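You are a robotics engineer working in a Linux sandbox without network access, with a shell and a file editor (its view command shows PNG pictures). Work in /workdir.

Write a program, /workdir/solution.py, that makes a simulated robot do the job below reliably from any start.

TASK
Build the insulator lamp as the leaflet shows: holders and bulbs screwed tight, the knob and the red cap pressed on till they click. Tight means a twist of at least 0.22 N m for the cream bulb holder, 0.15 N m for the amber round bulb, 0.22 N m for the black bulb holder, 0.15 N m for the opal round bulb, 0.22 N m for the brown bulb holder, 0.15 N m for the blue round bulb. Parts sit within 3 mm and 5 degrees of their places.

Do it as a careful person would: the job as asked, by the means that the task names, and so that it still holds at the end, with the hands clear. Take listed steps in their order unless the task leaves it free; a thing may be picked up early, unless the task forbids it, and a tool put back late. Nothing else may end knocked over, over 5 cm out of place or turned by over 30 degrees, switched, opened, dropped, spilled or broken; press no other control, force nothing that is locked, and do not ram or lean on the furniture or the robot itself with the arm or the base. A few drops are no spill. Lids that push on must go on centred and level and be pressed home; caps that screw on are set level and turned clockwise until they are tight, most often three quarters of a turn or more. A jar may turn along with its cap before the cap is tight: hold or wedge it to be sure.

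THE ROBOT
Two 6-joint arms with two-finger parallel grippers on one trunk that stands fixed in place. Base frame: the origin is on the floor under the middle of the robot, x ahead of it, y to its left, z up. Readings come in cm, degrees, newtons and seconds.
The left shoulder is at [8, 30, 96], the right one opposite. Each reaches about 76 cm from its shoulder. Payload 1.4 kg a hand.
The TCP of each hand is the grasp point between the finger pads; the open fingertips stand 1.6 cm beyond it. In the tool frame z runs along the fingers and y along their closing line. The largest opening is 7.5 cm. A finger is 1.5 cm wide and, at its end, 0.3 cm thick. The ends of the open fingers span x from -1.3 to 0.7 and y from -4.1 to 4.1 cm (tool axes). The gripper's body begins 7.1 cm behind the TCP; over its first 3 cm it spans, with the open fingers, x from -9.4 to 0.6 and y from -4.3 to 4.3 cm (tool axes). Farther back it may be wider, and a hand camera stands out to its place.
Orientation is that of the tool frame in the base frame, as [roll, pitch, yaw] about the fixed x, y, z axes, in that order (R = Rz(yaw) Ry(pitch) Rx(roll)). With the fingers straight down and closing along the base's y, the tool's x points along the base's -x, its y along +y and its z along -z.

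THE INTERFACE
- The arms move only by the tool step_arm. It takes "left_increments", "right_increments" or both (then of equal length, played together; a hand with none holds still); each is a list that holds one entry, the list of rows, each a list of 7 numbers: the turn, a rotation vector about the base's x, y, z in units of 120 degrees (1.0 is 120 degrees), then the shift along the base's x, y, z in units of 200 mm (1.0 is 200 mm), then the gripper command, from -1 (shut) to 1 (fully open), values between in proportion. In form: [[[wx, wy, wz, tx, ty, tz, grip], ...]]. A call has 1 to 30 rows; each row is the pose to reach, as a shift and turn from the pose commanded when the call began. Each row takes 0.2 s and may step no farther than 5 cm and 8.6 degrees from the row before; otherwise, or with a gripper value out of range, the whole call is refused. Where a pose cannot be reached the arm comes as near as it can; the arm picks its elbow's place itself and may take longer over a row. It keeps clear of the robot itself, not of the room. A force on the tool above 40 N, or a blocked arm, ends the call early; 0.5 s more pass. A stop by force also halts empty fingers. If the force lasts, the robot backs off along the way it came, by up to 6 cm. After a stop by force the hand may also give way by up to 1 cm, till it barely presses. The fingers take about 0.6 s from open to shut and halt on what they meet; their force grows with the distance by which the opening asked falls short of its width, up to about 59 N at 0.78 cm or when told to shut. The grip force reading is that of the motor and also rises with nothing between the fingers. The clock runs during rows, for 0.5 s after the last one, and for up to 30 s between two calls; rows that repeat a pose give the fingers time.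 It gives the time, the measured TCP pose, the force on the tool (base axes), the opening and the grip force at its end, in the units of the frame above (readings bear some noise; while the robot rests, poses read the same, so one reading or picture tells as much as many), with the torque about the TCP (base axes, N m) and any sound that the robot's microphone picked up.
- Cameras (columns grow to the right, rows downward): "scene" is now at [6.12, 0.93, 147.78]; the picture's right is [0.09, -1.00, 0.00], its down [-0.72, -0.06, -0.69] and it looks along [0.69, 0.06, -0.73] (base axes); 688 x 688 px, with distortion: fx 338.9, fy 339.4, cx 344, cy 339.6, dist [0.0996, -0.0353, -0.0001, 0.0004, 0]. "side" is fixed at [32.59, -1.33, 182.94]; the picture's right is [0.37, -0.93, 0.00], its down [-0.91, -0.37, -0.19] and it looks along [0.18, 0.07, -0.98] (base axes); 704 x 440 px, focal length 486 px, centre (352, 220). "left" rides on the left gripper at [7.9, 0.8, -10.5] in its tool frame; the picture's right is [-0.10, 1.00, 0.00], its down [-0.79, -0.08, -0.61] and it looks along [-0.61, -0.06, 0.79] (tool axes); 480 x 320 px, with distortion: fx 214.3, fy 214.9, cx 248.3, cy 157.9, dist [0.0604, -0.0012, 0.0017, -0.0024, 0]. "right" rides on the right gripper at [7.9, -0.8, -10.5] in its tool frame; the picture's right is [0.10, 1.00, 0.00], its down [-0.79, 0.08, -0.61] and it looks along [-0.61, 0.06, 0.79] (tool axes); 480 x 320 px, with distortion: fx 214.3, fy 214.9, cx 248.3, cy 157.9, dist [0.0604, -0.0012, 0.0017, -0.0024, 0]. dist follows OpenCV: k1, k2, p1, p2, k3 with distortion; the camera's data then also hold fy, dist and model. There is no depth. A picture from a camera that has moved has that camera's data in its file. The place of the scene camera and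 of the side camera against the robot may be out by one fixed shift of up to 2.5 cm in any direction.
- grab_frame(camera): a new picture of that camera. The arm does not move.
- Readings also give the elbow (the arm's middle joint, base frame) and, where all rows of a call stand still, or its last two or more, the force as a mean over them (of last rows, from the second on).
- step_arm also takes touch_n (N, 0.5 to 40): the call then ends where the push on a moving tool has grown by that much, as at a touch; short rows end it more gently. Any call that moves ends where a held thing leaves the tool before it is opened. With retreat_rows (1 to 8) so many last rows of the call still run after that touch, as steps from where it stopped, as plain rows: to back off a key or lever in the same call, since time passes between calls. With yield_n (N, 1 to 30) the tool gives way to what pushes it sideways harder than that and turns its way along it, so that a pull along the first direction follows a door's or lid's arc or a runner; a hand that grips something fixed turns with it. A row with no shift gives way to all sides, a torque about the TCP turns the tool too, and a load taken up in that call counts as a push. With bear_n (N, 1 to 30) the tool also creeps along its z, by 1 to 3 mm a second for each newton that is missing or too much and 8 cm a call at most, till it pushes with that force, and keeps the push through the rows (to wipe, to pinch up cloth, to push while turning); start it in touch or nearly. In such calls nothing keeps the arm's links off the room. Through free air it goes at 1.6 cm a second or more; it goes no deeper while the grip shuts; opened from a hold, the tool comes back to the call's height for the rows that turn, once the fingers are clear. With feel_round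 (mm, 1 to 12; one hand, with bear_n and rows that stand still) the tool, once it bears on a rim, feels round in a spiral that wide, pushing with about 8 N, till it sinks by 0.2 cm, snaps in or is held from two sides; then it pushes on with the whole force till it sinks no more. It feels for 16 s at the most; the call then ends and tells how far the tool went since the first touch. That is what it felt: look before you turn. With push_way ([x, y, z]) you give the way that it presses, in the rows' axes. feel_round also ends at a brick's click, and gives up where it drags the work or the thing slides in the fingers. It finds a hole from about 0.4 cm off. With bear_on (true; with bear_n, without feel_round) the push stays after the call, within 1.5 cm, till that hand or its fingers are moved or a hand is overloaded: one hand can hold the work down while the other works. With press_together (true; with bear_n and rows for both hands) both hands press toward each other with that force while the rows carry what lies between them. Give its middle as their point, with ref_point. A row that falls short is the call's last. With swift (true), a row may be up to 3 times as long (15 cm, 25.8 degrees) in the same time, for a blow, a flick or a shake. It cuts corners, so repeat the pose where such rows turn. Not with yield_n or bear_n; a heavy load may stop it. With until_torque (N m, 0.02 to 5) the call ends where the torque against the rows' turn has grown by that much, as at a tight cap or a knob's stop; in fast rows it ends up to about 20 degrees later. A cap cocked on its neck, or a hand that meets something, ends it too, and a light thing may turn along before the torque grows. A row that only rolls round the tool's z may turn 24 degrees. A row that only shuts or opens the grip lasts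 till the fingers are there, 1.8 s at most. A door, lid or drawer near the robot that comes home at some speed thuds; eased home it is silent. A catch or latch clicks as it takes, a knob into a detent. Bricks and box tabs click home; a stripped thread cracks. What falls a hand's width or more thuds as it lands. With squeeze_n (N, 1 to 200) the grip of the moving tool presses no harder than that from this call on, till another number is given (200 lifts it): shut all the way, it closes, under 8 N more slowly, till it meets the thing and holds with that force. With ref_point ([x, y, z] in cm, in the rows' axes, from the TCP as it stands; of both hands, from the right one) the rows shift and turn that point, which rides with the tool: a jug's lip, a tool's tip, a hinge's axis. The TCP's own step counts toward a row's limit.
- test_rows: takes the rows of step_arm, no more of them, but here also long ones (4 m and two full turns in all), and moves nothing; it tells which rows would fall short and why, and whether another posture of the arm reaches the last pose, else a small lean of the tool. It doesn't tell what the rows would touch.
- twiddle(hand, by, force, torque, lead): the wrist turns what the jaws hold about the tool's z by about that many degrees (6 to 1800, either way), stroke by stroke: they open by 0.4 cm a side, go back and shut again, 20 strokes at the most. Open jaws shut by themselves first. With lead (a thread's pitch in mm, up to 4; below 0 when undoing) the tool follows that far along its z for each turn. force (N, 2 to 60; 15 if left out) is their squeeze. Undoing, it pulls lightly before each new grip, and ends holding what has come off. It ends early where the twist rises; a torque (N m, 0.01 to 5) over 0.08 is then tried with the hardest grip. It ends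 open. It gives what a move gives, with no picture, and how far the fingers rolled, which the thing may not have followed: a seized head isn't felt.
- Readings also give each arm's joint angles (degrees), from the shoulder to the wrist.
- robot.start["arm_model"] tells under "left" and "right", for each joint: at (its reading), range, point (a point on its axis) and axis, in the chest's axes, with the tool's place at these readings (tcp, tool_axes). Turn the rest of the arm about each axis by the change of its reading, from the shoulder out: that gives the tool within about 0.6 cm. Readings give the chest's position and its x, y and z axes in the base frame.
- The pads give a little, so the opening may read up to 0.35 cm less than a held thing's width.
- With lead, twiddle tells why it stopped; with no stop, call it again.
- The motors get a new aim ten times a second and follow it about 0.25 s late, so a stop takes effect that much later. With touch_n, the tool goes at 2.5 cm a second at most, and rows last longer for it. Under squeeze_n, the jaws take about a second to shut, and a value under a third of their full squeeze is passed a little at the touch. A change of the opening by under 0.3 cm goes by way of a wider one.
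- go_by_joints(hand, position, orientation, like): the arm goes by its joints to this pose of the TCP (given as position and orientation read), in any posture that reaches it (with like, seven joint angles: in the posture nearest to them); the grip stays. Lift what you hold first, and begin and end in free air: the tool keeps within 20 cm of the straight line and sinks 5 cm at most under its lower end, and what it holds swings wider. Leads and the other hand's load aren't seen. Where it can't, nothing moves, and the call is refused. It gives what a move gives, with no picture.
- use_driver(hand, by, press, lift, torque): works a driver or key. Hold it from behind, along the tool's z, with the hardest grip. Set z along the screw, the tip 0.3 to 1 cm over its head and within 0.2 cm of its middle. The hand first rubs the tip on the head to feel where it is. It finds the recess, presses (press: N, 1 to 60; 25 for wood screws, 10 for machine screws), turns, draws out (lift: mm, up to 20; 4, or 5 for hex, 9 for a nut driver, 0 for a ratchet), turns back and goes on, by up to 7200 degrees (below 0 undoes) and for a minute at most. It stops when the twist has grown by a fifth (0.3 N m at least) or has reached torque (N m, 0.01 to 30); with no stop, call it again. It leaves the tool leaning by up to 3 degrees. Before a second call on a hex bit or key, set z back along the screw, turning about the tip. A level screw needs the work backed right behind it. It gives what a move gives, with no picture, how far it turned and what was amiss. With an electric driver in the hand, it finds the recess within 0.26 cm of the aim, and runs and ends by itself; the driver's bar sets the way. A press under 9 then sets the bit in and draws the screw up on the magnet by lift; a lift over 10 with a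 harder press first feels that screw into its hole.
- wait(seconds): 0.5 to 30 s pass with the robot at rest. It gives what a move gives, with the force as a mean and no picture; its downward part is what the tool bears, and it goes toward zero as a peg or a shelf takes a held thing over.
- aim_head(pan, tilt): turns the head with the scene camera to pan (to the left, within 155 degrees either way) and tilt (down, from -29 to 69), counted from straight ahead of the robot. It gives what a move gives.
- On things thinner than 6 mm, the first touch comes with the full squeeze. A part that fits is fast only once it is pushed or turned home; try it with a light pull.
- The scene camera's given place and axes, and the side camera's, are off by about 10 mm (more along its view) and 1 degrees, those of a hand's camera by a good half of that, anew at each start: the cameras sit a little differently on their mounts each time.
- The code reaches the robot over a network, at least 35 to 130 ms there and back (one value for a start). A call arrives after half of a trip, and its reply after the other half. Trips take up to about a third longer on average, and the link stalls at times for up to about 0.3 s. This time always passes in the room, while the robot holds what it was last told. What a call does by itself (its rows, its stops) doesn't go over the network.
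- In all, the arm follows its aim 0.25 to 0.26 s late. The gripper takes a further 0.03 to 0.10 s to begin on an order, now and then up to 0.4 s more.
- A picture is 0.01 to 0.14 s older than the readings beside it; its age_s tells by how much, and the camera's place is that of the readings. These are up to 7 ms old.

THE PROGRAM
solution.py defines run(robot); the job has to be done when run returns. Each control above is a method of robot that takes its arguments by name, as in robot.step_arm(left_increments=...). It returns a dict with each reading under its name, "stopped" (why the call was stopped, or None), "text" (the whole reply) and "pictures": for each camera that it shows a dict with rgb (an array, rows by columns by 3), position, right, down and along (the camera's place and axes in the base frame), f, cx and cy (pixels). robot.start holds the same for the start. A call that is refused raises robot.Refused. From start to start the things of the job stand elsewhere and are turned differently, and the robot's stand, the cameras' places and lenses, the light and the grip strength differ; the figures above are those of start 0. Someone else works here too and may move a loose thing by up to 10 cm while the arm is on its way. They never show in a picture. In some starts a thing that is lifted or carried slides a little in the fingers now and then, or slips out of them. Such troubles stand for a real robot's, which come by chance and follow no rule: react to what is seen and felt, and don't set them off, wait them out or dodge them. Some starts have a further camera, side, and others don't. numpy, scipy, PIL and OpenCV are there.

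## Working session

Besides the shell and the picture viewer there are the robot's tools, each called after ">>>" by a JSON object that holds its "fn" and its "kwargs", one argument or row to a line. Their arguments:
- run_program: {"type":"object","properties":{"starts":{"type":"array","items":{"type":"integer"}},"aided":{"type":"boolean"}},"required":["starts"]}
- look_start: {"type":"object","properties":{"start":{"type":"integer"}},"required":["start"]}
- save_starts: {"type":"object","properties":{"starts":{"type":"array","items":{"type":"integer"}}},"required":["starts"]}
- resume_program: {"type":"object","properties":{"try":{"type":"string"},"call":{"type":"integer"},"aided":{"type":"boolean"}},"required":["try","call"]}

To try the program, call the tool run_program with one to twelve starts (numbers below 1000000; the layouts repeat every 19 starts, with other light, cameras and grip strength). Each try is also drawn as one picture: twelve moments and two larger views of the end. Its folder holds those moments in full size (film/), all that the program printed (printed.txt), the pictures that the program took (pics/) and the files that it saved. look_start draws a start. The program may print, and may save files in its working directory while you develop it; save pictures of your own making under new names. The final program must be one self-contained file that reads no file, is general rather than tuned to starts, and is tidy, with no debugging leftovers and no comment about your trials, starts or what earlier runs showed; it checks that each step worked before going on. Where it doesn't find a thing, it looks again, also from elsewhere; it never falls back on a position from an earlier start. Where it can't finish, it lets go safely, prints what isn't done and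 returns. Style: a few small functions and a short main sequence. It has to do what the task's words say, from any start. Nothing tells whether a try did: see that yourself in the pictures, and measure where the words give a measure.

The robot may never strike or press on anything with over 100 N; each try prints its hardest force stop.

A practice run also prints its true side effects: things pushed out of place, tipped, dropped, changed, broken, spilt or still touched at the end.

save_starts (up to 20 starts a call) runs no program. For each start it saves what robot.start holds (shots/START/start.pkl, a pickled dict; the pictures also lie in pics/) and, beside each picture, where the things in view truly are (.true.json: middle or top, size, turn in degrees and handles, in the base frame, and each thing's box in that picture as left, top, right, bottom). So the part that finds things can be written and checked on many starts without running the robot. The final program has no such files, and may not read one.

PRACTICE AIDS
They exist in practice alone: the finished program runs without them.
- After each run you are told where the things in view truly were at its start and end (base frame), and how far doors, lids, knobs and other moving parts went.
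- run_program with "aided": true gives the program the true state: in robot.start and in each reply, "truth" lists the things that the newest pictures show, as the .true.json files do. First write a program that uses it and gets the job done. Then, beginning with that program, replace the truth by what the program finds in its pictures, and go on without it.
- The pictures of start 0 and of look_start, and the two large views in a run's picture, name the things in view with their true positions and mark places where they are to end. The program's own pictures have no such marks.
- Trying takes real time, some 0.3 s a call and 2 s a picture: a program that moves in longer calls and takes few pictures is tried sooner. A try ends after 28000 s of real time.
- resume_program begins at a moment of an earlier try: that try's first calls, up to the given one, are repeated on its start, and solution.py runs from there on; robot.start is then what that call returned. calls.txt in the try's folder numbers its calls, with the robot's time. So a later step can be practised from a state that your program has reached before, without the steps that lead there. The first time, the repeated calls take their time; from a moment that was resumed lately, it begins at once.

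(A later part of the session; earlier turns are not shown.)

```bash
cd /workdir && cat src/a_geom.py; grep -n "drag\|SHIFT\|base now" runs/018_start141/dbg.txt | head -60
```

```text
"""Build the insulator lamp. Lengths are in cm, angles in degrees, poses are 4 x 4 matrices."""
import copy
import re
from collections import namedtuple

import cv2
import numpy as np
from numpy.linalg import inv, norm, solve
from scipy.optimize import linear_sum_assignment
from scipy.spatial import ConvexHull
from scipy.spatial.transform import Rotation

X, Y, Z = np.eye(3)
TABLE = 74.0
DEG = np.pi / 180

# The leaflet in its order: each part, its peg, and the height of its foot above the base when it is home.
Step = namedtuple("Step", "name peg seat")
STEPS = [Step(*step) for step in (
    ("red cap", "switch", 0.05), ("black knob", "dimmer", 0.15),
    ("brass cup", "short rod", 0), ("brass cup", "long rod", 0), ("brass cup", "third rod", 0),
    ("brown insulator", "short rod", 1.2), ("white insulator", "long rod", 1.2), ("copper sleeve", "third rod", 1.2),
    ("steel collar", "long rod", 4.8), ("white insulator", "third rod", 4.0),
    ("green insulator", "long rod", 6.2),
    ("cream holder", "short rod", 4.8), ("black holder", "long rod", 9.8), ("brown holder", "third rod", 7.6),
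    ("amber bulb", "short rod", 7.0), ("opal bulb", "long rod", 12.0), ("blue bulb", "third rod", 9.8))]
LAST_STEP = {step.name: step for step in STEPS}


class Trouble(Exception):
    """Something did not go as it should."""


def kind_of(name):
    return name.split()[-1]


# ---------------------------------------------------------------- poses

def pose(shift=(0, 0, 0), turn=(0, 0, 0)):
    """The pose with this position and rotation vector."""
    T = np.eye(4)
    T[:3, :3] = cv2.Rodrigues(np.asarray(turn, float) * DEG)[0]
    T[:3, 3] = shift
    return T


def rotvec(T):
    return Rotation.from_matrix(T[:3, :3]).as_rotvec(degrees=True)


def apply(T, points):
    return points @ T[:3, :3].T + T[:3, 3]


def unit(v):
    return v / (norm(v, axis=-1, keepdims=True) + 1e-12)


def adjoint(T):
    """Carries a small motion (shift, turn) from the frame T into the frame that T is given in."""
    A = np.zeros((6, 6))
    A[:3, :3] = A[3:, 3:] = T[:3, :3]
    A[:3, 3:] = np.cross(T[:3, 3], T[:3, :3].T).T * DEG
    return A


def between(A, B, share):
    """The pose that share of the way from A to B."""
    return pose(A[:3, 3] + (B - A)[:3, 3] * share, rotvec(B @ inv(A)) * share) @ pose(-A[:3, 3]) @ A


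def raised(T, height):
    return pose(Z * height) @ T


def turned(T, point, turn):
    """T turned about a point."""
    return pose(point, turn) @ pose(-point) @ T


def aim(point, yaw, tilt):
    """The tool at a point with its closing line level, its fingers tilted from straight down toward yaw."""
    return pose(point, Z * yaw) @ pose(turn=Y * (180 - tilt))


# ---------------------------------------------------------------- arm kinematics

SIDE = {"left": 1, "right": -1}
UPPER_ARM, FOREARM, WRIST = 26.4, 25.22, 7.4
LINKS = [((0, 0, 0), Z), ((2, 0, 0), Y), ((0, 0, UPPER_ARM), Y),
         ((0, 0, FOREARM), Y), ((0, 0, WRIST), X), ((0, 0, 0), Z)]
TOOL = np.array([4.4, 0, 16.63])
LOWEST = np.array([-100, -80, 15, -73, -87, -117])
HIGHEST = np.array([100, 116, 158, 101, 87, 117])


def shoulder(side):
    return np.array([6, 30 * SIDE[side], 96.0])


def chain(side, joints):
    """The frames of the six joints, then that of the tool."""
    frames = [pose(shoulder(side))]
    for (shift, axis), angle in zip(LINKS, joints):
        frames.append(frames[-1] @ pose(shift, axis * angle))
    return frames[1:] + [frames[-1] @ pose(TOOL)]


def joints_for(side, T):
    """Joint angles for tool poses. Beyond the arm's reach the elbow's angle is negative."""
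    R = T[..., :3, :3]
    x, y, z = np.moveaxis(T[..., :3, 3] - R @ TOOL - shoulder(side), -1, 0)
    heading = np.arctan2(y, x)
    c, s = np.cos(heading)[..., None], np.sin(heading)[..., None]
    ahead, across = c * R[..., 0, :] + s * R[..., 1, :], c * R[..., 1, :] - s * R[..., 0, :]
    pitch = np.arctan2(ahead[..., 2], R[..., 2, 2]) % (2 * np.pi)
    r, z = np.hypot(x, y) - 2 - WRIST * np.sin(pitch), z - WRIST * np.cos(pitch)
    cosine = (r * r + z * z - UPPER_ARM ** 2 - FOREARM ** 2) / (2 * UPPER_ARM * FOREARM)
    elbow = np.arccos(np.clip(cosine, -1, 1))
    upper = np.arctan2(r, z) - np.arctan2(FOREARM * np.sin(elbow), UPPER_ARM + FOREARM * np.cos(elbow))
    return np.stack([heading, upper, elbow - np.maximum(cosine - 1, 0), pitch - upper - elbow,
                     -np.arcsin(np.clip(across[..., 2], -1, 1)), np.arctan2(across[..., 0], across[..., 1])], -1) / DEG


def eased(joints):
    """These joint angles with the elbow kept bent, since a stretched arm is hard to steer."""
    bend = max(LOWEST[2] - max(joints[2], 0), 0)
    return joints + [0, -0.49 * bend, bend + max(-joints[2], 0), -0.51 * bend, 0, 0]


# ---------------------------------------------------------------- shapes

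class Round:
    """A turned solid. Its profile of (radius, height) runs from the foot over the outside to the top."""
    SPOKES = np.array([(np.cos(a), np.sin(a), 0) for a in np.arange(48) * np.pi / 24])

    def __init__(self, profile, at=(0, 0, 0)):
        corners = np.array(profile, float)
        self.profile = np.vstack([np.linspace(a, b, int(abs(b[1] - a[1]) / 0.3) + 1, endpoint=False)
                                  for a, b in zip(corners, corners[1:])] + [corners[-1]])
        self.normals = unit(np.diff(self.profile, axis=0))[:, ::-1] * [1, -1]
        self.sharp = (self.normals[1:] * self.normals[:-1]).sum(1) < 0.5
        self.outside = corners[:corners[:, 1].argmax() + 1].T
        self.radius, self.height = corners.max(0)
        self.at = np.array(at, float)
        self.centre, self.extent = self.at + Z * self.height / 2, np.hypot(self.radius, self.height / 2)

    def distance(self, points):
        x, y, z = np.moveaxis(points - self.at, -1, 0)
        return np.maximum(np.hypot(x, y) - np.interp(z, *self.outside[::-1]), np.maximum(-z, z - self.height))

    def edges(self, eye):
        """Short pieces (middles, spans) of the outline and the creases that face the eye."""
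        eye = eye - self.at
        (r, z), (nr, nz) = self.profile.T, self.normals.T
        level = nr * r[1:] + nz * (z[1:] - eye[2])
        facing = np.outer(nr, self.SPOKES @ eye) > level[:, None]
        k, j = np.nonzero((facing[1:] != facing[:-1]) | (self.sharp[:, None] & facing[1:]))
        rings = self.SPOKES[j] * r[k + 1, None]
        middles, spans = [rings + np.outer(z[k + 1], Z)], [np.cross(Z, rings) * np.pi / 24]
        cosine = level / (nr * np.hypot(*eye[:2]) + 1e-9)
        k = np.nonzero(abs(cosine) < 1)[0]
        for sign in (1, -1):
            a = np.arctan2(eye[1], eye[0]) + sign * np.arccos(cosine[k])
            low, high = (np.c_[r[i] * np.cos(a), r[i] * np.sin(a), z[i]] for i in (k, k + 1))
            middles.append((low + high) / 2)
            spans.append(high - low)
        return np.vstack(middles) + self.at, np.vstack(spans)

    def skin(self, eye):
        """Points on the outside, spread over what the eye sees of it."""
        (r, z), (nr, nz) = (self.profile[1:] + self.profile[:-1]).T[..., None, None] / 2, self.normals.T[..., None, None]
        points, sizes = r * self.SPOKES + z * Z, r[:, 0] * norm(np.diff(self.profile, axis=0), axis=1, keepdims=True)
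        shares = np.cumsum(sizes * np.maximum(((nr * self.SPOKES + nz * Z) * unit(eye - points)).sum(2), 0) ** 1.5)
        return points.reshape(-1, 3)[np.searchsorted(shares, np.linspace(0.02, 0.98, 30) * shares[-1])]


class Block:
    """A convex solid, of which only the given lines show as edges."""

    def __init__(self, corners, lines):
        corners = np.array(corners, float)
        self.planes = np.unique(ConvexHull(corners).equations.round(4), axis=0)
        self.centre, self.half = (corners.max(0) + corners.min(0)) / 2, np.ptp(corners, axis=0) / 2
        self.extent = norm(corners - self.centre, axis=1).max()
        cuts = [np.linspace(corners[a], corners[b], int(norm(corners[a] - corners[b]) / 0.4) + 2) for a, b in lines]
        self.pieces = np.vstack([(c[1:] + c[:-1]) / 2 for c in cuts]), np.vstack([np.diff(c, axis=0) for c in cuts])

    def distance(self, points):
        return (points @ self.planes[:, :3].T + self.planes[:, 3]).max(-1)

    def edges(self, eye):
        return self.pieces


def box(x, y, bottom, top):
    corners = [(a * x, b * y, z) for z in (top, bottom) for a, b in ((1, 1), (1, -1), (-1, -1), (-1, 1))]
    return Block(corners, [(i, (i + 1) % 4) for i in range(4)] + [(i, i + 4) for i in range(4)])


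FINGER_CORNERS = np.array([(-4.18, 0, -4), (-0.75, 0, 1.25), (0.61, 0, 1.32), (0.61, 0.25, 1.32), (0.7, 0.7, -1.46),
                           (0.69, 1.58, -3.5), (0.7, 2.6, -6.4), (0.7, 0, -7), (-0.75, 0.25, 1.25), (-6, 0, -7), (-5, 1.5, -7)])


def finger(sign):
    return Block(FINGER_CORNERS * [1, sign, 1], [(i, i + 1) for i in range(5)])


def arc(r, z, wide, high, start, end):
    return [(r + wide * np.cos(a), z + high * np.sin(a)) for a in np.arange(start, end + 1, 15) * DEG]


def bored(outside, bore):
    height = outside[-1][1]
    return Round([(bore, 0)] + outside + [(bore, height), (bore, height - 0.1)])


SHAPES = {
    "cup": bored([(2.26, 0), (2.26, 0.95), (0.8, 1.2)], 0.52),
    "insulator": bored(arc(1.67, 0.7, 0.52, 0.7, -90, 75) + [(1.6, 1.8)] + arc(1.68, 2.9, 0.52, 0.69, -75, 90), 0.57),
    "sleeve": bored([(1.08, 0.03), (1.08, 2.77)], 0.63),
    "collar": bored([(1.28, 0.03), (1.28, 1.37)], 0.62),
    "holder": Round([(0.5, 0), (1.23, 0), (1.88, 1.33), (1.89, 5), (1.57, 5), (1.57, 4.9)]),
    "bulb": Round([(0, 0), (0.35, 0), (1.05, 0.5), (1.27, 0.8), (1.27, 2.55), (1.55, 3.45)] + arc(0, 5.35, 2.24, 2.24, -30, 90)),
    "knob": Round([(0, 0), (1.32, 0), (1.32, 1.52), (1.02, 1.82), (0, 1.82)]),
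    "cap": Round([(0, 0), (0.9, 0), (0.9, 1.25), (0.7, 1.5), (0, 1.5)]),
}
BASE_TOP = 4.2
PEGS = {name: Round([(r, 0), (r, h - 0.2), (r - 0.15, h), (0, h)], (x, y, BASE_TOP)) for name, (x, y, r, h) in {
    "short rod": (1.46, 10.24, 0.48, 5.8), "long rod": (1.46, 0, 0.48, 10.8), "third rod": (1.46, -10.24, 0.48, 8.6),
    "switch": (-3.77, 5.22, 0.5, 1.15), "dimmer": (-3.77, -5.22, 0.3, 1.3)}.items()}
WASHERS = [Round([(r, 0), (r, 0.2), (0.3, 0.2)], PEGS[name].at) for name, r in (("switch", 1.1), ("dimmer", 0.8))]
SLAB = box(5.93, 15.44, 0.9, BASE_TOP - 0.03)
BASE = [SLAB, *PEGS.values(), *WASHERS]
HOLES = [Round([(1.6, 3), (1.42, 3), (1.42, 2.9)], (0, y, 0)) for y in (-7, 0, 7)]
RACK = [box(2.9, 10.5, 0, 3), *HOLES]


def resting(kind, lean, yaw=0):
    """The pose of a part that touches the ground, with its middle over the origin and its axis leaning toward yaw."""
    shape, T = SHAPES[kind], pose(turn=Y * lean)
    lowest = (shape.profile @ [-abs(T[2, 0]), T[2, 2]]).min()
    return pose(turn=Z * yaw) @ pose([-T[0, 2] * shape.height / 2, 0, -lowest]) @ T


def lying(kind, step):
    """The poses of a part on its side, every step degrees round."""
    return [resting(kind, 78 if kind == "bulb" else 90, yaw) for yaw in range(0, 360, step)]
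78:SHIFT [-2.83  2.83  0.  ] left cost 0.30 tilt 35 yaw -15 4.433867331559201 [58.37 15.34 74.  ]
79:   drag [0. 0. 0.] [ 0.01 -0.14  0.19] [-0.08 -0.28 -0.1 ] #70 t150 F[ 4.5 -0.7 -5.5] T[-0.11  0.21  0.  ] w0.96 g52.5
80:   drag [-0.89  0.95  0.  ] [-0.11  0.16  0.31] [-0.57 -2.15 -0.54] #71 t150 F[ 9.  -3.7 -7.2] T[0.11 0.36 0.01] w0.96 g53.3
81:   drag [-1.81  1.87  0.  ] [-0.38  0.25  0.45] [-0.81 -3.6  -1.55] #72 t151 F[10.3 -6.1 -8.2] T[0.51 0.14 0.07] w0.96 g53.1
82:   drag [-2.7   2.82  0.  ] [-1.48  1.    0.35] [-0.92 -3.54 -2.7 ] #73 t152 F[10.4 -6.  -9. ] T[0.38 0.14 0.01] w0.96 g52.9
83:   drag [-3.45  3.87  0.  ] [-2.27  1.74  0.12] [-1.44 -3.57 -3.16] #74 t153 F[ 6.  -5.5 -8.9] T[ 0.25 -0.22 -0.08] w0.96 g52.5
84:   drag [-3.84  4.67  0.  ] [-2.68  2.01  0.1 ] [-1.62 -3.5  -3.78] #75 t154 F[  8.   -7.8 -10.1] T[ 0.56 -0.08  0.  ] w0.96 g52.6
85:   drag [-3.94  5.27  0.  ] [-3.04  2.28  0.17] [-1.73 -3.23 -4.49] #76 t155 F[  8.8  -7.3 -11.1] T[ 0.62 -0.13  0.  ] w0.96 g53.5
86:   drag [-3.79  5.69  0.  ] [-3.05  2.34  0.04] [-1.95 -3.03 -5.07] #77 t155 F[  4.2  -8.8 -10.5] T[ 0.58 -0.33 -0.02] w0.96 g53.0
87:   drag [-3.63  6.06  0.  ] [-3.17  2.52  0.09] [-2.03 -2.66 -5.99] #78 t156 F[ 3.6 -9.3 -9. ] T[ 0.72 -0.32 -0.07] w0.96 g52.7
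88:   drag [-3.39  6.31  0.  ] [-3.26  2.65  0.02] [-1.89 -2.16 -6.59] #79 t157 F[ 1.  -7.6 -6.5] T[ 0.72 -0.25  0.02] w0.96 g52.4
89:   drag [-3.08  6.47  0.  ] [-3.36  2.77  0.06] [-1.81 -1.64 -7.05] #80 t158 F[ 0.4 -8.6 -9.1] T[ 0.73 -0.4  -0.15] w0.96 g53.2
90:   drag [-2.71  6.55  0.  ] [-3.35  2.8   0.04] [-1.81 -0.9  -7.22] #81 t159 F[-2.2 -8.2 -8.9] T[ 0.76 -0.51 -0.12] w0.99 g52.8
91:   drag [-2.34  6.6   0.  ] [-3.33  2.77  0.1 ] [-1.8  -0.36 -7.43] #82 t159 F[-2.3 -7.2 -7.7] T[ 0.69 -0.56 -0.21] w0.99 g53.3
92:   drag [-1.98  6.67  0.  ] [-3.32  2.81  0.08] [-1.76  0.27 -7.74] #83 t160 F[-2.6 -7.9 -7.4] T[ 0.73 -0.54 -0.18] w0.99 g53.1
93:   drag [-1.63  6.72  0.  ] [-3.31  2.82  0.05] [-1.64  1.07 -7.64] #84 t161 F[-6.3 -7.5 -6.8] T[ 0.81 -0.65 -0.17] w0.99 g53.2
94:   drag [-1.29  6.75  0.  ] [-3.29  2.81  0.09] [-1.68  1.73 -7.91] #85 t162 F[-6.3 -6.9 -5.2] T[ 0.84 -0.68 -0.21] w0.99 g52.5
95:   drag [-0.97  6.8   0.  ] [-3.21  2.82  0.13] [-1.67  2.25 -7.91] #86 t163 F[-6.5 -7.9 -4.5] T[ 0.88 -0.65 -0.2 ] w0.99 g53.6
96:   base now [55.   17.54 74.  ] [ 0.   -0.   -3.46] err[ 0.4   0.34 -4.97] tilt 0 z 74.0 base err[0.4  0.34]
107:SHIFT [ 3.32 -2.14  0.  ] left cost 0.15 tilt 35 yaw -13 4.433867331559201 [55.06 17.48 74.  ]
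108:   drag [0. 0. 0.] [ 0.06 -0.18  0.24] [ 0.   -0.3  -0.24] #122 t219 F[ 5.3 -1.3 -5.7] T[0.06 0.33 0.02] w0.96 g52.9
109:   drag [ 1.11 -0.67  0.  ] [ 0.03 -0.23  0.12] [0.59 2.12 0.11] #123 t220 F[-6.7  2.1 -3.2] T[-0.16 -0.27  0.03] w0.96 g52.9
110:   drag [ 2.24 -1.33  0.  ] [ 0.08 -0.27  0.13] [1.29 4.39 0.67] #124 t221 F[-8.5  5.2 -1.6] T[-0.24 -0.26  0.09] w0.96 g52.9
111:   drag [ 3.36 -1.98  0.  ] [ 0.13 -0.34  0.18] [2.   7.16 1.58] #125 t221 F[-11.5   5.9   0.4] T[-0.4  -0.12  0.08] w0.96 g52.4
112:   drag [ 4.49 -2.62  0.  ] [ 0.2  -0.41  0.19] [2.69 9.64 2.23] #126 t222 F[-13.    7.6   3. ] T[-0.54 -0.03  0.17] w0.96 g53.0
113:   drag [ 5.63 -3.25  0.  ] [ 0.32 -0.46  0.19] [ 3.51 12.6   2.46] #127 t223 F[-16.3   8.4   4. ] T[-0.62 -0.01  0.16] w0.96 g53.5
114:   drag [ 6.76 -3.89  0.  ] [ 0.61 -0.49  0.2 ] [ 4.3  14.66  2.6 ] #128 t224 F[-17.6   9.8   4. ] T[-0.65  0.2   0.1 ] w0.96 g52.6
115:   drag [ 7.87 -4.57  0.  ] [ 1.02 -0.58  0.17] [ 5.   16.33  2.72] #129 t225 F[-18.3  10.6   7.1] T[-0.78  0.3   0.1 ] w0.96 g53.3
116:   drag [ 8.94 -5.3   0.  ] [ 1.72 -0.69  0.15] [ 5.8  17.26  2.98] #130 t225 F[-18.4  10.3  -0.1] T[-0.9   0.09  0.03] w0.99 g52.7
117:   drag [ 9.9  -6.18  0.  ] [ 2.79 -0.89  0.16] [ 6.68 17.65  3.12] #131 t226 F[-15.4   9.8   7.4] T[-0.76  0.39  0.01] w0.99 g53.3
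118:   drag [10.3  -7.07  0.  ] [ 3.65 -1.21  0.14] [ 6.73 16.72  3.28] #132 t227 F[-14.8  11.8   6.8] T[-0.89  0.55 -0.09] w1.01 g52.6
119:   drag [10.09 -7.75  0.  ] [ 4.32 -1.57  0.2 ] [ 6.43 15.16  3.26] #133 t228 F[-14.6  12.2   6.2] T[-0.84  0.68 -0.19] w1.01 g52.6
120:   drag [ 9.42 -8.17  0.  ] [ 5.13 -1.97  0.31] [ 5.84 13.06  3.71] #134 t229 F[-3.2 11.2  5.6] T[-1.37  0.85 -0.1 ] w1.01 g53.1
121:   drag [ 8.18 -8.31  0.  ] [ 6.81 -3.12  0.36] [4.02 5.51 5.29] #135 t230 F[1.1 9.  1.4] T[-1.25  0.71 -0.02] w0.96 g52.9
122:   drag [ 6.93 -7.97  0.  ] [ 6.84 -3.14  0.44] [3.4  3.   5.65] #136 t230 F[ 6.   7.2 -0.5] T[-0.98  0.63 -0.04] w0.96 g53.0
123:   drag [ 5.67 -7.62  0.  ] [ 6.81 -3.09  0.47] [ 2.72 -0.1   5.97] #137 t231 F[ 8.3  6.1 -3. ] T[-0.65  0.3  -0.06] w0.96 g53.1
124:   drag [ 4.42 -7.29  0.  ] [ 6.72 -3.1   0.44] [ 2.16 -2.73  6.09] #138 t232 F[ 9.6  6.  -5.4] T[-0.52  0.22 -0.05] w0.96 g53.1
125:   drag [ 3.16 -6.94  0.  ] [ 6.25 -3.3   0.5 ] [ 1.66 -4.46  6.07] #139 t233 F[11.   4.8 -6.5] T[-0.44  0.2   0.  ] w0.96 g53.0
126:   drag [ 1.95 -6.47  0.  ] [ 5.   -3.69  0.47] [ 1.5  -4.66  5.31] #140 t234 F[11.2  2.3 -9.3] T[-0.28 -0.06  0.05] w0.96 g53.3
127:   drag [ 1.   -5.59  0.  ] [ 3.65 -3.92  0.45] [ 0.78 -4.39  3.78] #141 t234 F[10.2  0.3 -9.3] T[-0.05 -0.02  0.02] w0.96 g53.1
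128:   drag [ 0.79 -4.37  0.  ] [ 3.43 -3.71  0.59] [ 0.07 -5.12  3.03] #142 t235 F[11.4 -0.5 -9.6] T[-0.09 -0.08  0.09] w0.93 g53.1
129:   drag [ 0.74 -3.29  0.  ] [ 3.22 -3.49  0.79] [-0.93 -5.05  1.8 ] #143 t236 F[10.7 -2.  -9.5] T[-0.15  0.08 -0.02] w0.93 g53.2
130:   drag [ 0.84 -2.37  0.  ] [ 3.1  -3.24  0.84] [-1.52 -4.99  1.08] #144 t237 F[ 7.9 -3.  -9.8] T[-0.08 -0.09  0.05] w0.93 g53.3
131:   drag [ 1.02 -1.62  0.  ] [ 3.09 -3.    0.84] [-1.99 -4.74  0.22] #145 t238 F[ 8.1 -4.2 -9. ] T[ 0.04 -0.05  0.08] w0.93 g53.3
132:   drag [ 1.21 -1.04  0.  ] [ 3.1  -2.94  0.86] [-2.33 -4.62 -0.72] #146 t238 F[ 6.8 -4.2 -9.5] T[ 0.11 -0.13  0.01] w0.93 g53.3
134:   base now [58.7  14.17 74.  ] [ 0.   -0.   -3.56] err[ 1.   -0.23 -4.97] tilt 0 z 74.0 base err[ 1.   -0.23]
```

```bash
cd /workdir && for s in 141 143 145 146; do echo == $s; grep -n "SHIFT\|base now\|TROUBLE\|find base" runs/018_start$s/dbg.txt | cut -c1-200 | head -30; done; grep -n "drag" runs/018_start146/dbg.txt | cut -c1-170 | head -60
```

```text
== 141
1:  find base 0.00 0.81 [59.75 15.87] [0. 0. 0.]
52:TROUBLE there is too little room round the green insulator 
78:SHIFT [-2.83  2.83  0.  ] left cost 0.30 tilt 35 yaw -15 4.433867331559201 [58.37 15.34 74.  ]
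96:   base now [55.   17.54 74.  ] [ 0.   -0.   -3.46] err[ 0.4   0.34 -4.97] tilt 0 z 74.0 base err[0.4  0.34]
107:SHIFT [ 3.32 -2.14  0.  ] left cost 0.15 tilt 35 yaw -13 4.433867331559201 [55.06 17.48 74.  ]
133:  find base 0.29 0.38 [83.43 16.4 ] [58.7  14.17 74.  ]
134:   base now [58.7  14.17 74.  ] [ 0.   -0.   -3.56] err[ 1.   -0.23 -4.97] tilt 0 z 74.0 base err[ 1.   -0.23]
141:TROUBLE the base is not where it was 
147:  find base 0.29 0.40 [57.56 14.68] [58.25 14.29 74.  ]
152:TROUBLE the brown holder is not where it was 
153:  find base 0.29 0.37 [83.43 16.37] [58.25 14.29 74.  ]
160:TROUBLE the base is not where it was 
166:  find base 0.22 0.37 [83.51 16.53] [58.99 14.29 74.  ]
173:TROUBLE the base is not where it was 
179:  find base 0.26 0.37 [83.52 16.52] [59.25 14.5  74.  ]
186:TROUBLE the base is not where it was 
192:  find base 0.26 0.37 [83.54 16.51] [59.42 14.71 74.  ]
469:TROUBLE the black knob does not go on 
470:  find base 0.19 0.38 [83.59 16.65] [59.96 15.46 74.  ]
747:TROUBLE the black knob does not go on 
748:  find base 0.18 0.37 [83.68 16.58] [59.81 15.3  74.  ]
1016:TROUBLE the black knob does not go on 
1019:  find base 0.18 0.56 [58.24 15.02] [59.69 15.38 74.  ]
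== 143
1:  find base 0.00 0.74 [39.84 18.85] [0. 0. 0.]
75:SHIFT [ 1.04 -3.86  0.  ] left cost 0.11 tilt 35 yaw -22 4.433867331559201 [40.81 18.15 74.  ]
93:  find base 0.33 0.81 [42.09 14.43] [42.02 14.04 74.  ]
94:   base now [42.04 14.41 74.  ] [-0.    0.   -9.27] err[-0.16  0.01 -4.97] tilt 0 z 74.0 base err[-0.16  0.01]
105:SHIFT [-1.25  3.62 -0.  ] left cost 0.10 tilt 35 yaw -24 4.433867331559201 [42.06 14.53 74.  ]
114:  find base 0.41 0.82 [40.65 17.55] [40.46 17.65 74.  ]
115:   base now [40.63 17.54 74.  ] [  0.     0.   -15.52] err[-0.07  0.04 -4.97] tilt 0 z 74.0 base err[-0.07  0.04]
119:SHIFT [1.04 3.86 0.  ] left cost 0.11 tilt 35 yaw -21 4.433867331559201 [40.63 17.54 74.  ]
127:   base now [41.56 20.62 74.  ] [  0.     0.   -14.03] err[-0.04  0.02 -4.97] tilt 0 z 74.0 base err[-0.04  0.02]
139:SHIFT [-0.87 -3.16  0.  ] left cost 0.12 tilt 35 yaw -14 4.433867331559201 [41.5  20.71 74.  ]
146:   base now [40.98 18.38 74.  ] [  0.     0.   -15.62] err[-0.12  0.08 -4.97] tilt 0 z 74.0 base err[-0.12  0.08]
188:TROUBLE the brass cup is not between the fingers 
193:TROUBLE the brass cup slipped out of the fingers 
== 145
1:  find base 0.00 0.79 [55.26  5.13] [0. 0. 0.]
208:TROUBLE no hand can fetch the white insulator 
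213:SHIFT [-1.81  6.76  0.  ] left cost 0.32 tilt 35 yaw -26 4.433867331559201 [53.6   5.28 74.  ]
225:   base now [51.52 11.74 74.  ] [-0.   -0.   -4.98] err[ 0.22  0.44 -4.96] tilt 0 z 74.0 base err[0.22 0.44]
231:TROUBLE the steel collar is not between the fingers 
245:SHIFT [ 2.1  -6.39  0.  ] left cost 0.16 tilt 35 yaw -20 4.433867331559201 [51.5  11.67 74.  ]
263:  find base 0.35 0.79 [53.7  5.8] [53.74  5.09 74.  ]
264:   base now [53.69  5.79 74.  ] [  0.    -0.   -24.83] err[ 0.29  0.39 -4.96] tilt 0 z 74.0 base err[0.29 0.39]
291:TROUBLE the copper sleeve is not where it was 
298:TROUBLE the copper sleeve slipped out of the fingers 
== 146
1:  find base 0.00 0.56 [58.79  5.47] [0. 0. 0.]
146:SHIFT [-4.95  4.95  0.  ] left cost 0.17 tilt 50 yaw -25 4.295996498310335 [58.29  4.94 74.  ]
147:TROUBLE row 1 steps farther than a row can; nothing moved 
148:SHIFT [-4.97  4.91  0.  ] left cost 0.17 tilt 50 yaw -25 4.295996498310335 [58.32  4.97 74.  ]
149:TROUBLE row 1 steps farther than a row can; nothing moved 
150:SHIFT [-4.99  4.93  0.  ] left cost 0.17 tilt 50 yaw -25 4.295996498310335 [58.34  4.96 74.  ]
151:TROUBLE row 1 steps farther than a row can; nothing moved 
152:SHIFT [-5.    4.95  0.  ] left cost 0.17 tilt 50 yaw -25 4.295996498310335 [58.35  4.94 74.  ]
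164:   base now [53.08  9.18 74.  ] [-0.   -0.    2.74] err[ 0.38 -0.02 -4.96] tilt 0 z 74.0 base err[ 0.38 -0.02]
176:SHIFT [ 5.33 -4.28  0.  ] left cost 0.19 tilt 35 yaw -22 4.433867331559201 [52.97  9.22 74.  ]
202:  find base 0.33 0.77 [57.26  7.84] [59.75  6.58 74.  ]
203:   base now [57.23  7.84 74.  ] [  0.    -0.   -12.72] err[ 0.43 -0.06 -4.97] tilt 0 z 74.0 base err[ 0.43 -0.06]
204:TROUBLE the base did not get to its place 
205:SHIFT [ 1.06 -2.9   0.  ] left cost 0.35 tilt 40 yaw -23 4.394601965056285 [57.23  7.84 74.  ]
231:  find base 0.48 0.77 [57.43  5.82] [57.41  5.8  74.  ]
232:   base now [57.43  5.82 74.  ] [  0.    -0.   -19.31] err[ 0.43  0.02 -4.97] tilt 0 z 74.0 base err[0.43 0.02]
153:   drag [0. 0. 0.] [-0.02 -0.12  0.2 ] [ 0.35  0.28 -0.16] #207 t373 F[  4.1  -1.4 -11.1] T[-0.4  0.1  0. ] w0.95 g51.9
154:   drag [-0.91  0.93  0.  ] [-0.23  0.13  0.37] [ 0.01 -1.44 -0.95] #208 t374 F[ 9.6 -6.9 -9.8] T[0.16 0.14 0.04] w0.95 g51.7
155:   drag [-1.83  1.85  0.  ] [-1.41  1.12  0.27] [ 0.01 -0.91 -1.15] #209 t375 F[ 9.5 -5.9 -9.6] T[-0.13  0.25 -0.01] w0.95 g52.0
156:   drag [-2.72  2.79  0.  ] [-2.37  1.88  0.26] [-0.05 -0.79 -1.29] #210 t376 F[ 8.8 -5.8 -8.7] T[-0.09  0.26 -0.07] w0.95 g52.0
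157:   drag [-3.57  3.78  0.  ] [-3.11  2.52  0.24] [-0.15 -0.97 -1.66] #211 t376 F[ 8.1 -6.2 -9.6] T[0.06 0.27 0.  ] w0.95 g52.0
158:   drag [-4.37  4.8   0.  ] [-4.18  3.5   0.18] [-0.14 -0.44 -1.86] #212 t377 F[ 6.8 -5.8 -9.6] T[0.19 0.17 0.02] w0.95 g52.2
159:   drag [-4.95  5.81  0.  ] [-4.76  4.08  0.14] [-0.27 -0.71 -2.33] #213 t378 F[ 8.5 -7.1 -9.2] T[0.25 0.24 0.03] w0.95 g52.2
160:   drag [-5.13  6.42  0.  ] [-5.03  4.35  0.17] [-0.4  -0.98 -2.9 ] #214 t379 F[  9.1  -7.9 -10.6] T[ 0.35 -0.04  0.2 ] w0.95 g52.2
161:   drag [-5.13  6.84  0.  ] [-5.11  4.48  0.06] [-0.43 -0.85 -3.45] #215 t380 F[ 2.7 -6.6 -9. ] T[ 0.41 -0.16  0.12] w0.95 g51.7
162:   drag [-5.06  7.17  0.  ] [-5.14  4.53  0.09] [-0.51 -0.81 -4.  ] #216 t380 F[ 5.5 -9.2 -9.1] T[ 0.53 -0.14  0.16] w0.95 g52.1
163:   drag [-4.98  7.46  0.  ] [-5.17  4.61  0.13] [-0.52 -0.79 -4.57] #217 t381 F[ 4.9 -9.4 -9.4] T[ 0.48 -0.12  0.04] w0.95 g52.0
177:   drag [0. 0. 0.] [0.13 0.13 0.07] [0.12 0.07 0.16] #254 t448 F[-3.1  1.3 -7.4] T[-0.46 -0.11 -0.06] w0.95 g51.5
178:   drag [ 1.   -0.83  0.  ] [ 0.08 -0.1   0.08] [1.06 2.51 0.05] #255 t449 F[-4.4  3.  -5. ] T[-0.4   0.02 -0.01] w0.95 g51.9
179:   drag [ 2.03 -1.63  0.  ] [ 0.12 -0.18  0.09] [2.08 4.9  0.09] #256 t450 F[-7.   4.8 -1.2] T[-0.49  0.02  0.01] w0.95 g52.3
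180:   drag [ 3.06 -2.42  0.  ] [ 0.2  -0.22  0.13] [3.3  7.42 0.43] #257 t451 F[-9.6  7.2 -0.2] T[-0.57  0.   -0.03] w0.95 g52.2
181:   drag [ 4.08 -3.22  0.  ] [ 0.3  -0.32  0.14] [4.27 9.82 0.75] #258 t452 F[-13.5   8.7   1.5] T[-0.62  0.14 -0.07] w0.95 g52.0
182:   drag [ 5.11 -4.01  0.  ] [ 0.46 -0.41  0.16] [ 5.59 12.51  0.87] #259 t452 F[-13.3  10.8   4. ] T[-0.68  0.33 -0.06] w0.95 g51.6
183:   drag [ 6.14 -4.81  0.  ] [ 0.45 -0.45 -0.04] [ 7.06 15.03  0.96] #260 t453 F[-15.8  11.4   3.3] T[-0.71  0.3  -0.09] w0.95 g51.7
184:   drag [ 7.17 -5.6   0.  ] [-0.49 -0.09 -1.14] [ 9.55 20.57  0.9 ] #261 t454 F[-12.1  10.3   6.2] T[-0.72  0.45 -0.07] w0.98 g51.9
185:   drag [ 8.23 -6.35  0.  ] [-0.93  0.08 -2.4 ] [10.85 21.76  0.99] #262 t455 F[-6.7  7.9  3.2] T[-0.69  0.53  0.  ] w0.98 g52.6
186:   drag [ 9.31 -7.08  0.  ] [ 1.05 -0.77 -0.18] [ 8.7  16.32  1.02] #263 t456 F[-4.5  6.5  5.8] T[-0.61  0.59 -0.11] w0.98 g51.9
187:   drag [10.32 -7.89  0.  ] [ 0.85 -0.73 -0.69] [ 9.28 17.17  1.32] #264 t457 F[-8.4  9.9  8. ] T[-0.77  0.49 -0.07] w1.01 g51.6
188:   drag [11.35 -8.69  0.  ] [ 1.92 -1.22  0.45] [ 8.28 13.93  1.43] #265 t458 F[-9.9  9.6  9.4] T[-0.79  0.39 -0.01] w1.01 g52.0
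189:   drag [12.33 -9.54  0.  ] [ 2.28 -1.42  0.94] [ 7.78 12.86  1.75] #266 t458 F[-8.   9.3  9.7] T[-0.85  0.47 -0.05] w1.01 g52.2
190:   drag [ 13.29 -10.42   0.  ] [ 1.76 -1.2   0.26] [ 8.5  14.4   2.19] #267 t459 F[-8.1 12.1  8.9] T[-1.35  0.67 -0.04] w1.01 g52.0
191:   drag [ 14.29 -11.25   0.  ] [ 1.81 -1.26  0.4 ] [ 8.32 14.26  2.24] #268 t460 F[-7.6 11.8  9.6] T[-1.31  0.86 -0.06] w1.01 g51.9
192:   drag [ 15.29 -12.08   0.  ] [ 1.91 -1.29  0.39] [ 8.23 14.09  2.35] #269 t461 F[-10.5  12.9  10.6] T[-1.43  0.5  -0.11] w1.01 g52.0
193:   drag [ 16.28 -12.93   0.  ] [ 2.1  -1.42  0.65] [ 7.96 13.24  2.51] #270 t462 F[-9.4 12.9 11.8] T[-1.45  0.96 -0.1 ] w1.01 g52.0
194:   drag [ 17.27 -13.77   0.  ] [ 1.96 -1.35  0.38] [ 8.09 13.84  2.98] #271 t463 F[-9.5 14.3 10.1] T[-1.71  0.95 -0.08] w1.01 g52.1
195:   drag [ 18.26 -14.61   0.  ] [ 1.95 -1.36  0.37] [ 8.02 13.77  3.18] #272 t463 F[-7.8 15.  10.8] T[-1.76  0.85 -0.08] w1.01 g51.8
196:   drag [ 19.25 -15.45   0.  ] [ 1.97 -1.38  0.31] [ 8.03 13.66  3.43] #273 t464 F[-9.9 14.9 12.4] T[-1.54  1.15 -0.1 ] w1.01 g52.1
197:   drag [ 20.25 -16.28   0.  ] [ 2.08 -1.43  0.42] [ 7.81 13.22  3.64] #274 t465 F[-7.9 15.2 12. ] T[-1.93  1.15 -0.07] w1.01 g51.4
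198:   drag [ 21.24 -17.12   0.  ] [ 3.89 -2.08  0.26] [6.1  9.24 4.86] #275 t466 F[-6.7 17.9  5.5] T[-2.52 -0.04 -0.13] w0.87 g52.0
199:   drag [ 21.97 -18.2    0.  ] [ 5.36 -2.63  0.56] [4.51 5.52 5.72] #276 t467 F[-2.9 14.6  5.6] T[-1.81  0.73 -0.2 ] w0.78 g52.2
200:   drag [ 21.92 -19.28   0.  ] [ 5.85 -2.87 -0.04] [4.38 4.97 6.64] #277 t467 F[ 1.2 13.7  6.6] T[-1.8   0.97 -0.26] w0.76 g52.4
201:   drag [ 21.53 -20.18   0.  ] [ 6.74 -3.31  0.68] [3.13 2.28 7.52] #278 t468 F[ 0.9 14.4  3.1] T[-1.84  1.26 -0.26] w0.7 g52.1
206:   drag [0. 0. 0.] [-0.29  0.14  0.37] [ 0.83  1.65 -0.18] #292 t494 F[  3.8  -1.3 -11.5] T[-0.34  0.22  0.08] w0.95 g51.3
207:   drag [ 0.57 -1.17  0.  ] [-0.14  0.09  0.2 ] [1.71 3.65 0.42] #293 t495 F[-4.1  5.3 -4.5] T[-0.7   0.11  0.03] w0.95 g52.3
208:   drag [ 1.1  -2.35  0.  ] [-0.13 -0.05  0.23] [2.82 5.58 1.64] #294 t496 F[-8.9  6.7 -2.3] T[-0.83  0.15  0.07] w0.95 g52.4
209:   drag [ 1.65 -3.53  0.  ] [-0.08 -0.18  0.26] [3.98 6.86 2.63] #295 t496 F[-7.2  9.7 -0.1] T[-0.92  0.18  0.14] w0.98 g52.1
210:   drag [ 2.2  -4.71  0.  ] [-0.01 -0.32  0.28] [5.37 8.9  3.33] #296 t497 F[-11.8  11.4  -1.1] T[-1.08  0.19  0.14] w1.01 g52.2
211:   drag [ 2.75 -5.89  0.  ] [ 0.36 -0.58  0.32] [6.36 9.83 4.03] #297 t498 F[-6.7 13.4  3.4] T[-1.47  1.09  0.07] w1.01 g51.8
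212:   drag [ 3.19 -7.11  0.  ] [ 1.   -1.19 -1.51] [ 6.98 11.    4.45] #298 t499 F[-4.  11.2 -2.7] T[-1.07  0.63  0.05] w1.01 g52.2
213:   drag [ 3.31 -8.27  0.  ] [ 1.51 -1.96 -2.2 ] [ 7.19 10.4   4.53] #299 t500 F[ 2.3  9.8 -5.2] T[-0.97  0.88 -0.09] w1.04 g51.7
215:   drag [ 3.07 -8.88  0.  ] [ 1.67 -2.1  -3.05] [ 7.14 10.3   4.08] #300 t501 F[ 2.1  9.8 -3.6] T[-1.23  0.68 -0.04] w1.04 g51.7
216:   drag [ 2.73 -9.41  0.  ] [ 3.61 -3.07 -0.22] [4.38 4.7  5.19] #301 t501 F[ 4.8 11.2 -1.6] T[-1.6   1.11 -0.05] w1.01 g52.3
217:   drag [ 1.43 -9.28  0.  ] [ 5.79 -4.31  2.39] [ 0.53 -3.9   6.51] #302 t502 F[12.2  5.3 -4.6] T[-1.26  0.79 -0.11] w1.01 g51.8
218:   drag [ 0.19 -8.89  0.  ] [ 6.53 -4.72  5.61] [ -2.71 -10.36   7.06] #303 t503 F[13.3  3.1 -2.4] T[-1.05  0.35 -0.13] w0.98 g52.3
219:   drag [-1.03 -8.46  0.  ] [ 6.83 -4.89  8.34] [ -5.33 -15.26   7.95] #304 t504 F[11.4  5.7  0. ] T[-0.98  0.33 -0.14] w0.98 g52.0
220:   drag [-2.26 -8.02  0.  ] [ 4.65 -4.65  5.8 ] [ -3.64 -12.04   8.13] #305 t505 F[ 9.   4.8 -2. ] T[-1.36  0.1  -0.04] w0.98 g52.2
221:   drag [-3.41 -7.42  0.  ] [ 2.4  -3.61  3.25] [-1.71 -8.5   7.75] #306 t506 F[10.   5.5 -6.5] T[-1.13  0.01  0.  ] w0.98 g51.9
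222:   drag [-4.27 -6.88  0.  ] [-0.31 -2.53  0.48] [ 0.95 -3.45  7.42] #307 t506 F[  5.8   7.4 -10.1] T[-1.09  0.05  0.12] w0.98 g52.2
223:   drag [-3.24 -7.1   0.  ] [-0.71 -2.49  0.35] [ 2.13 -0.6   7.15] #308 t507 F[ 2.  10.2 -8.2] T[-1.52 -0.01  0.19] w1.01 g52.0
224:   drag [-1.96 -7.34  0.  ] [-0.54 -2.58  0.35] [2.99 1.73 6.87] #309 t508 F[-2.6 11.4 -5.1] T[-1.43  0.01  0.18] w1.01 g51.9
225:   drag [-0.76 -7.52  0.  ] [-0.24 -2.68  0.38] [3.49 3.54 5.93] #310 t509 F[-3.3 12.3 -4.4] T[-1.36  0.18  0.1 ] w1.01 g52.3
226:   drag [ 0.22 -7.63  0.  ] [ 0.01 -2.72  0.36] [4.13 4.97 5.09] #311 t510 F[-9.  11.7 -0.3] T[-1.23  0.04  0.14] w1.01 g52.0
227:   drag [ 1.03 -7.72  0.  ] [ 0.28 -2.75  0.36] [4.72 6.12 4.61] #312 t510 F[-10.   12.5  -1.4] T[-1.27  0.02  0.18] w1.01 g52.2
228:   drag [ 1.66 -7.78  0.  ] [ 0.52 -2.86  0.43] [5.05 6.84 4.19] #313 t511 F[-7.3 10.8 -1. ] T[-1.19  0.16  0.11] w1.01 g51.7
229:   drag [ 2.11 -7.76  0.  ] [ 0.66 -2.9   0.46] [5.32 7.36 3.78] #314 t512 F[-6.4  9.4 -0.6] T[-1.15  0.19  0.11] w1.01 g51.9
230:   drag [ 2.47 -7.72  0.  ] [ 0.8  -2.95  0.48] [5.48 7.82 3.31] #315 t513 F[-8.2 10.5  0.1] T[-1.03  0.17  0.12] w1.01 g51.3
```

```bash
cd /workdir && ls runs | tr '\n' ' '; grep -l "SHIFT" runs/01[56]_start*/dbg.txt; for f in $(grep -l "SHIFT" runs/01[56]_start*/dbg.txt); do echo $f; grep -A8 "SHIFT" $f | cut -c1-200 | head -24; done; grep -n "def shift_base" -A32 src_016/h_hand.py
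```

```text
002_start0 003_start9 004_start0 005_start12 005_start17 005_start2 006_start17 007_start17 008_start17 009_start17 010_start19 010_start20 010_start21 010_start22 010_start23 010_start24 010_start25 010_start26 010_start27 010_start28 011_start21 011_start22 012_start21 012_start22 012_start23 013_start21 013_start22 013_start23 013_start25 014_start29 014_start30 014_start31 014_start32 014_start33 014_start34 014_start35 014_start36 014_start37 014_start38 016_start39 016_start40 016_start41 016_start42 016_start43 016_start44 016_start45 016_start46 016_start49 016_start50 016_start51 016_start57 017_start22 017_start43 017_start57 018_start133 018_start134 018_start138 018_start139 018_start141 018_start142 018_start143 018_start144 018_start145 018_start146 018_start148 018_start151 cks sol013.py sol014.py sol016.py sol018.py runs/016_start50/dbg.txt
runs/016_start51/dbg.txt
runs/016_start50/dbg.txt
SHIFT [-2.97  2.97  0.  ] left cost 0.10 tilt 35 yaw -26 4.433867331559201 [53.53  4.99 74.  ]
   carry [ 0.02 -0.01  0.07] [0.   0.01 0.  ] [-1.38 -0.47 -0.54  0.49  0.11  1.3 ] #40 t91 F[ 2.5 -1.6 -2.8] T[-0.07  0.08 -0.06] w0.93 g44.5
   carry [ 0.02 -0.03  0.08] [0.   0.01 0.  ] [-1.38 -0.46 -0.54  0.47  0.14  2.01] #41 t92 F[ 3.3  0.  -6.2] T[-0.07  0.03 -0.06] w0.93 g44.8
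   carry [-0.73  0.74  0.08] [-0.46 -1.06 -0.75] [-0.87  0.68  0.26 -0.34  0.9   2.73] #42 t94 F[ 7.5 -4.  -9.6] T[-0.03  0.11 -0.03] w0.93 g43.9
   carry [-3.7   2.91  0.08] [ 0.39  1.57 -0.22] [-1.28 -0.89  0.46  0.4   0.94  3.39] #43 t96 F[  5.9  -5.4 -11.9] T[0.31 0.01 0.05] w0.93 g44.7
   carry [-3.67  2.92  0.08] [ 0.36  1.48 -0.31] [-1.65 -2.37  0.75  1.1   0.97  3.27] #44 t97 F[  4.4  -5.  -10.8] T[ 0.27 -0.26  0.08] w0.93 g44.5
   relaxed [-3.85  2.63  0.03] #45 t99 F[0.2 1.4 1.6] T[-0.17  0.06 -0.11] w0.93 g44.5
TROUBLE the base is not where it was 
PICK red cap left [34.71 -4.2  74.  ] cost 0.91 tilt 10 yaw -50
runs/016_start51/dbg.txt
SHIFT [-1.09  4.06  0.  ] left cost 0.19 tilt 35 yaw -25 4.433867331559201 [57.96  5.12 74.  ]
  moving [-0.03  0.02 -0.28]
  moving [-0.1   0.02 -0.38]
  moving [-0.08  0.02 -0.28]
TROUBLE the base is not where it was 
  endangered black holder [72.74 -0.72 74.  ] inf
  aside? black holder inf 10
  shift? [-1.09  4.06  0.  ] 3.582033708368138
SHIFT [-1.09  4.06  0.  ] left cost 0.19 tilt 35 yaw -25 4.433867331559201 [57.97  5.13 74.  ]
  unclear 0.14 #165 6
   carry [ 0.01 -0.03  0.02] [-0.07  0.25 -0.01] [ 0.74  1.6  -0.39 -0.51  0.28 -0.73] #175 t324 F[ 0.2  1.  -2.3] T[-0.21 -0.03 -0.06] w0.93 g52.3
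   carry [ 0.01 -0.01  0.05] [-0.07  0.25 -0.01] [ 0.82  1.36 -0.39 -0.52  0.29  0.01] #176 t325 F[ 2.6 -1.1 -4.1] T[-0.08  0.13 -0.04] w0.93 g51.9
   carry [-0.04  0.26  0.08] [-1.04 -1.71 -1.96] [ 1.93  3.07  1.57 -1.05  2.06  0.76] #177 t327 F[ 8.1 -6.8 -7.6] T[ 0.25  0.18 -0.02] w0.93 g52.2
   carry [-1.78  2.26  0.11] [-0.42  0.3  -3.85] [ 2.51  2.73  5.42 -0.36  3.84  1.44] #178 t329 F[  4.4 -10.3  -8.6] T[ 0.73 -0.16 -0.03] w0.93 g52.3
   carry [-2.09  3.19  0.12] [-0.47  1.82 -2.03] [3.07 0.87 7.38 0.66 4.69 1.28] #179 t330 F[  0.8 -10.5  -7.7] T[ 0.69 -0.64 -0.24] w0.96 g52.2
   relaxed [-2.24  2.87  0.2 ] #180 t333 F[ 5.1 -2.  -3.2] T[ 0.32  0.02 -0.03] w0.93 g51.9
   base now [55.73  7.92 74.  ] [ 0.    0.   -1.17] err[-0.07  0.22 -4.97] tilt 0 z 74.0 base err[-0.07  0.22]
160:def shift_base(cell, shift):
161-    """Takes the base by its long rod and carries it a little way, barely off the table."""
162-    base, rod, room, opening = cell.base, pose(PEGS["long rod"].at), Room(cell), 4.5
163-    holds = [(best_hold(room, arm, opening, base.pose() @ rod, grip), extra) for arm in cell.arms for grip, extra in grips("rod", range(0, 60, 5))]
164-    (cost, arm, grip), _ = min(holds, key=lambda each: each[0].cost + each[1])
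165-    log('SHIFT', shift, arm.side, 'cost %.2f' % cost, tilt_yaw(base.pose() @ rod @ grip), grip[2, 3], base.foot()) #D
166-    if cost == np.inf:
167-        return
168-    arm.opening = opening
169-    travel(arm, raised(base.pose() @ rod @ grip, HOVER + 3))
170-    see_base(arm, arm.look())
171-    come_down(arm, base.pose() @ rod @ grip)
172-    arm.look()
173-    arm.settle(base.pose() @ rod @ grip, 0.15)
174-    if abs(arm.jaws(0) - 2 * PEGS["long rod"].radius) > 0.5:
175-        raise Trouble("the fingers did not shut on the long rod")
176-    start, cell.shifted = arm.pose(), True
177-    for way in (0.8 * Z, 0.8 * Z, shift / 2 + 0.8 * Z, shift + 0.8 * Z, shift):
178-        arm.follow(pose(way) @ start, step=0.5)
179-        log('   carry', (arm.pose() - start)[:3, 3], rotvec(arm.pose() @ inv(start)), arm.strain, state(arm)) #D
180-    arm.relax()
181-    base.origin = pose((arm.pose() - start)[:3, 3] * [1, 1, 0]) @ base.origin
182-    base.loosen(sliding(base.pose(), 0.7, 4))
183-    log('   relaxed', (arm.pose() - start)[:3, 3], state(arm)) #D
184-    arm.jaws(opening)
185-    arm.follow(raised(arm.pose(), HOVER + 3))
186-    see_base(arm, arm.look())
187-    log('   base now', base.foot(), rotvec(base.pose()), tr(cell, base)) #D
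188-
189-
190-# ---------------------------------------------------------------- fitting parts
191-
192-# How far above its seat a part stops until it is pressed or screwed.
```

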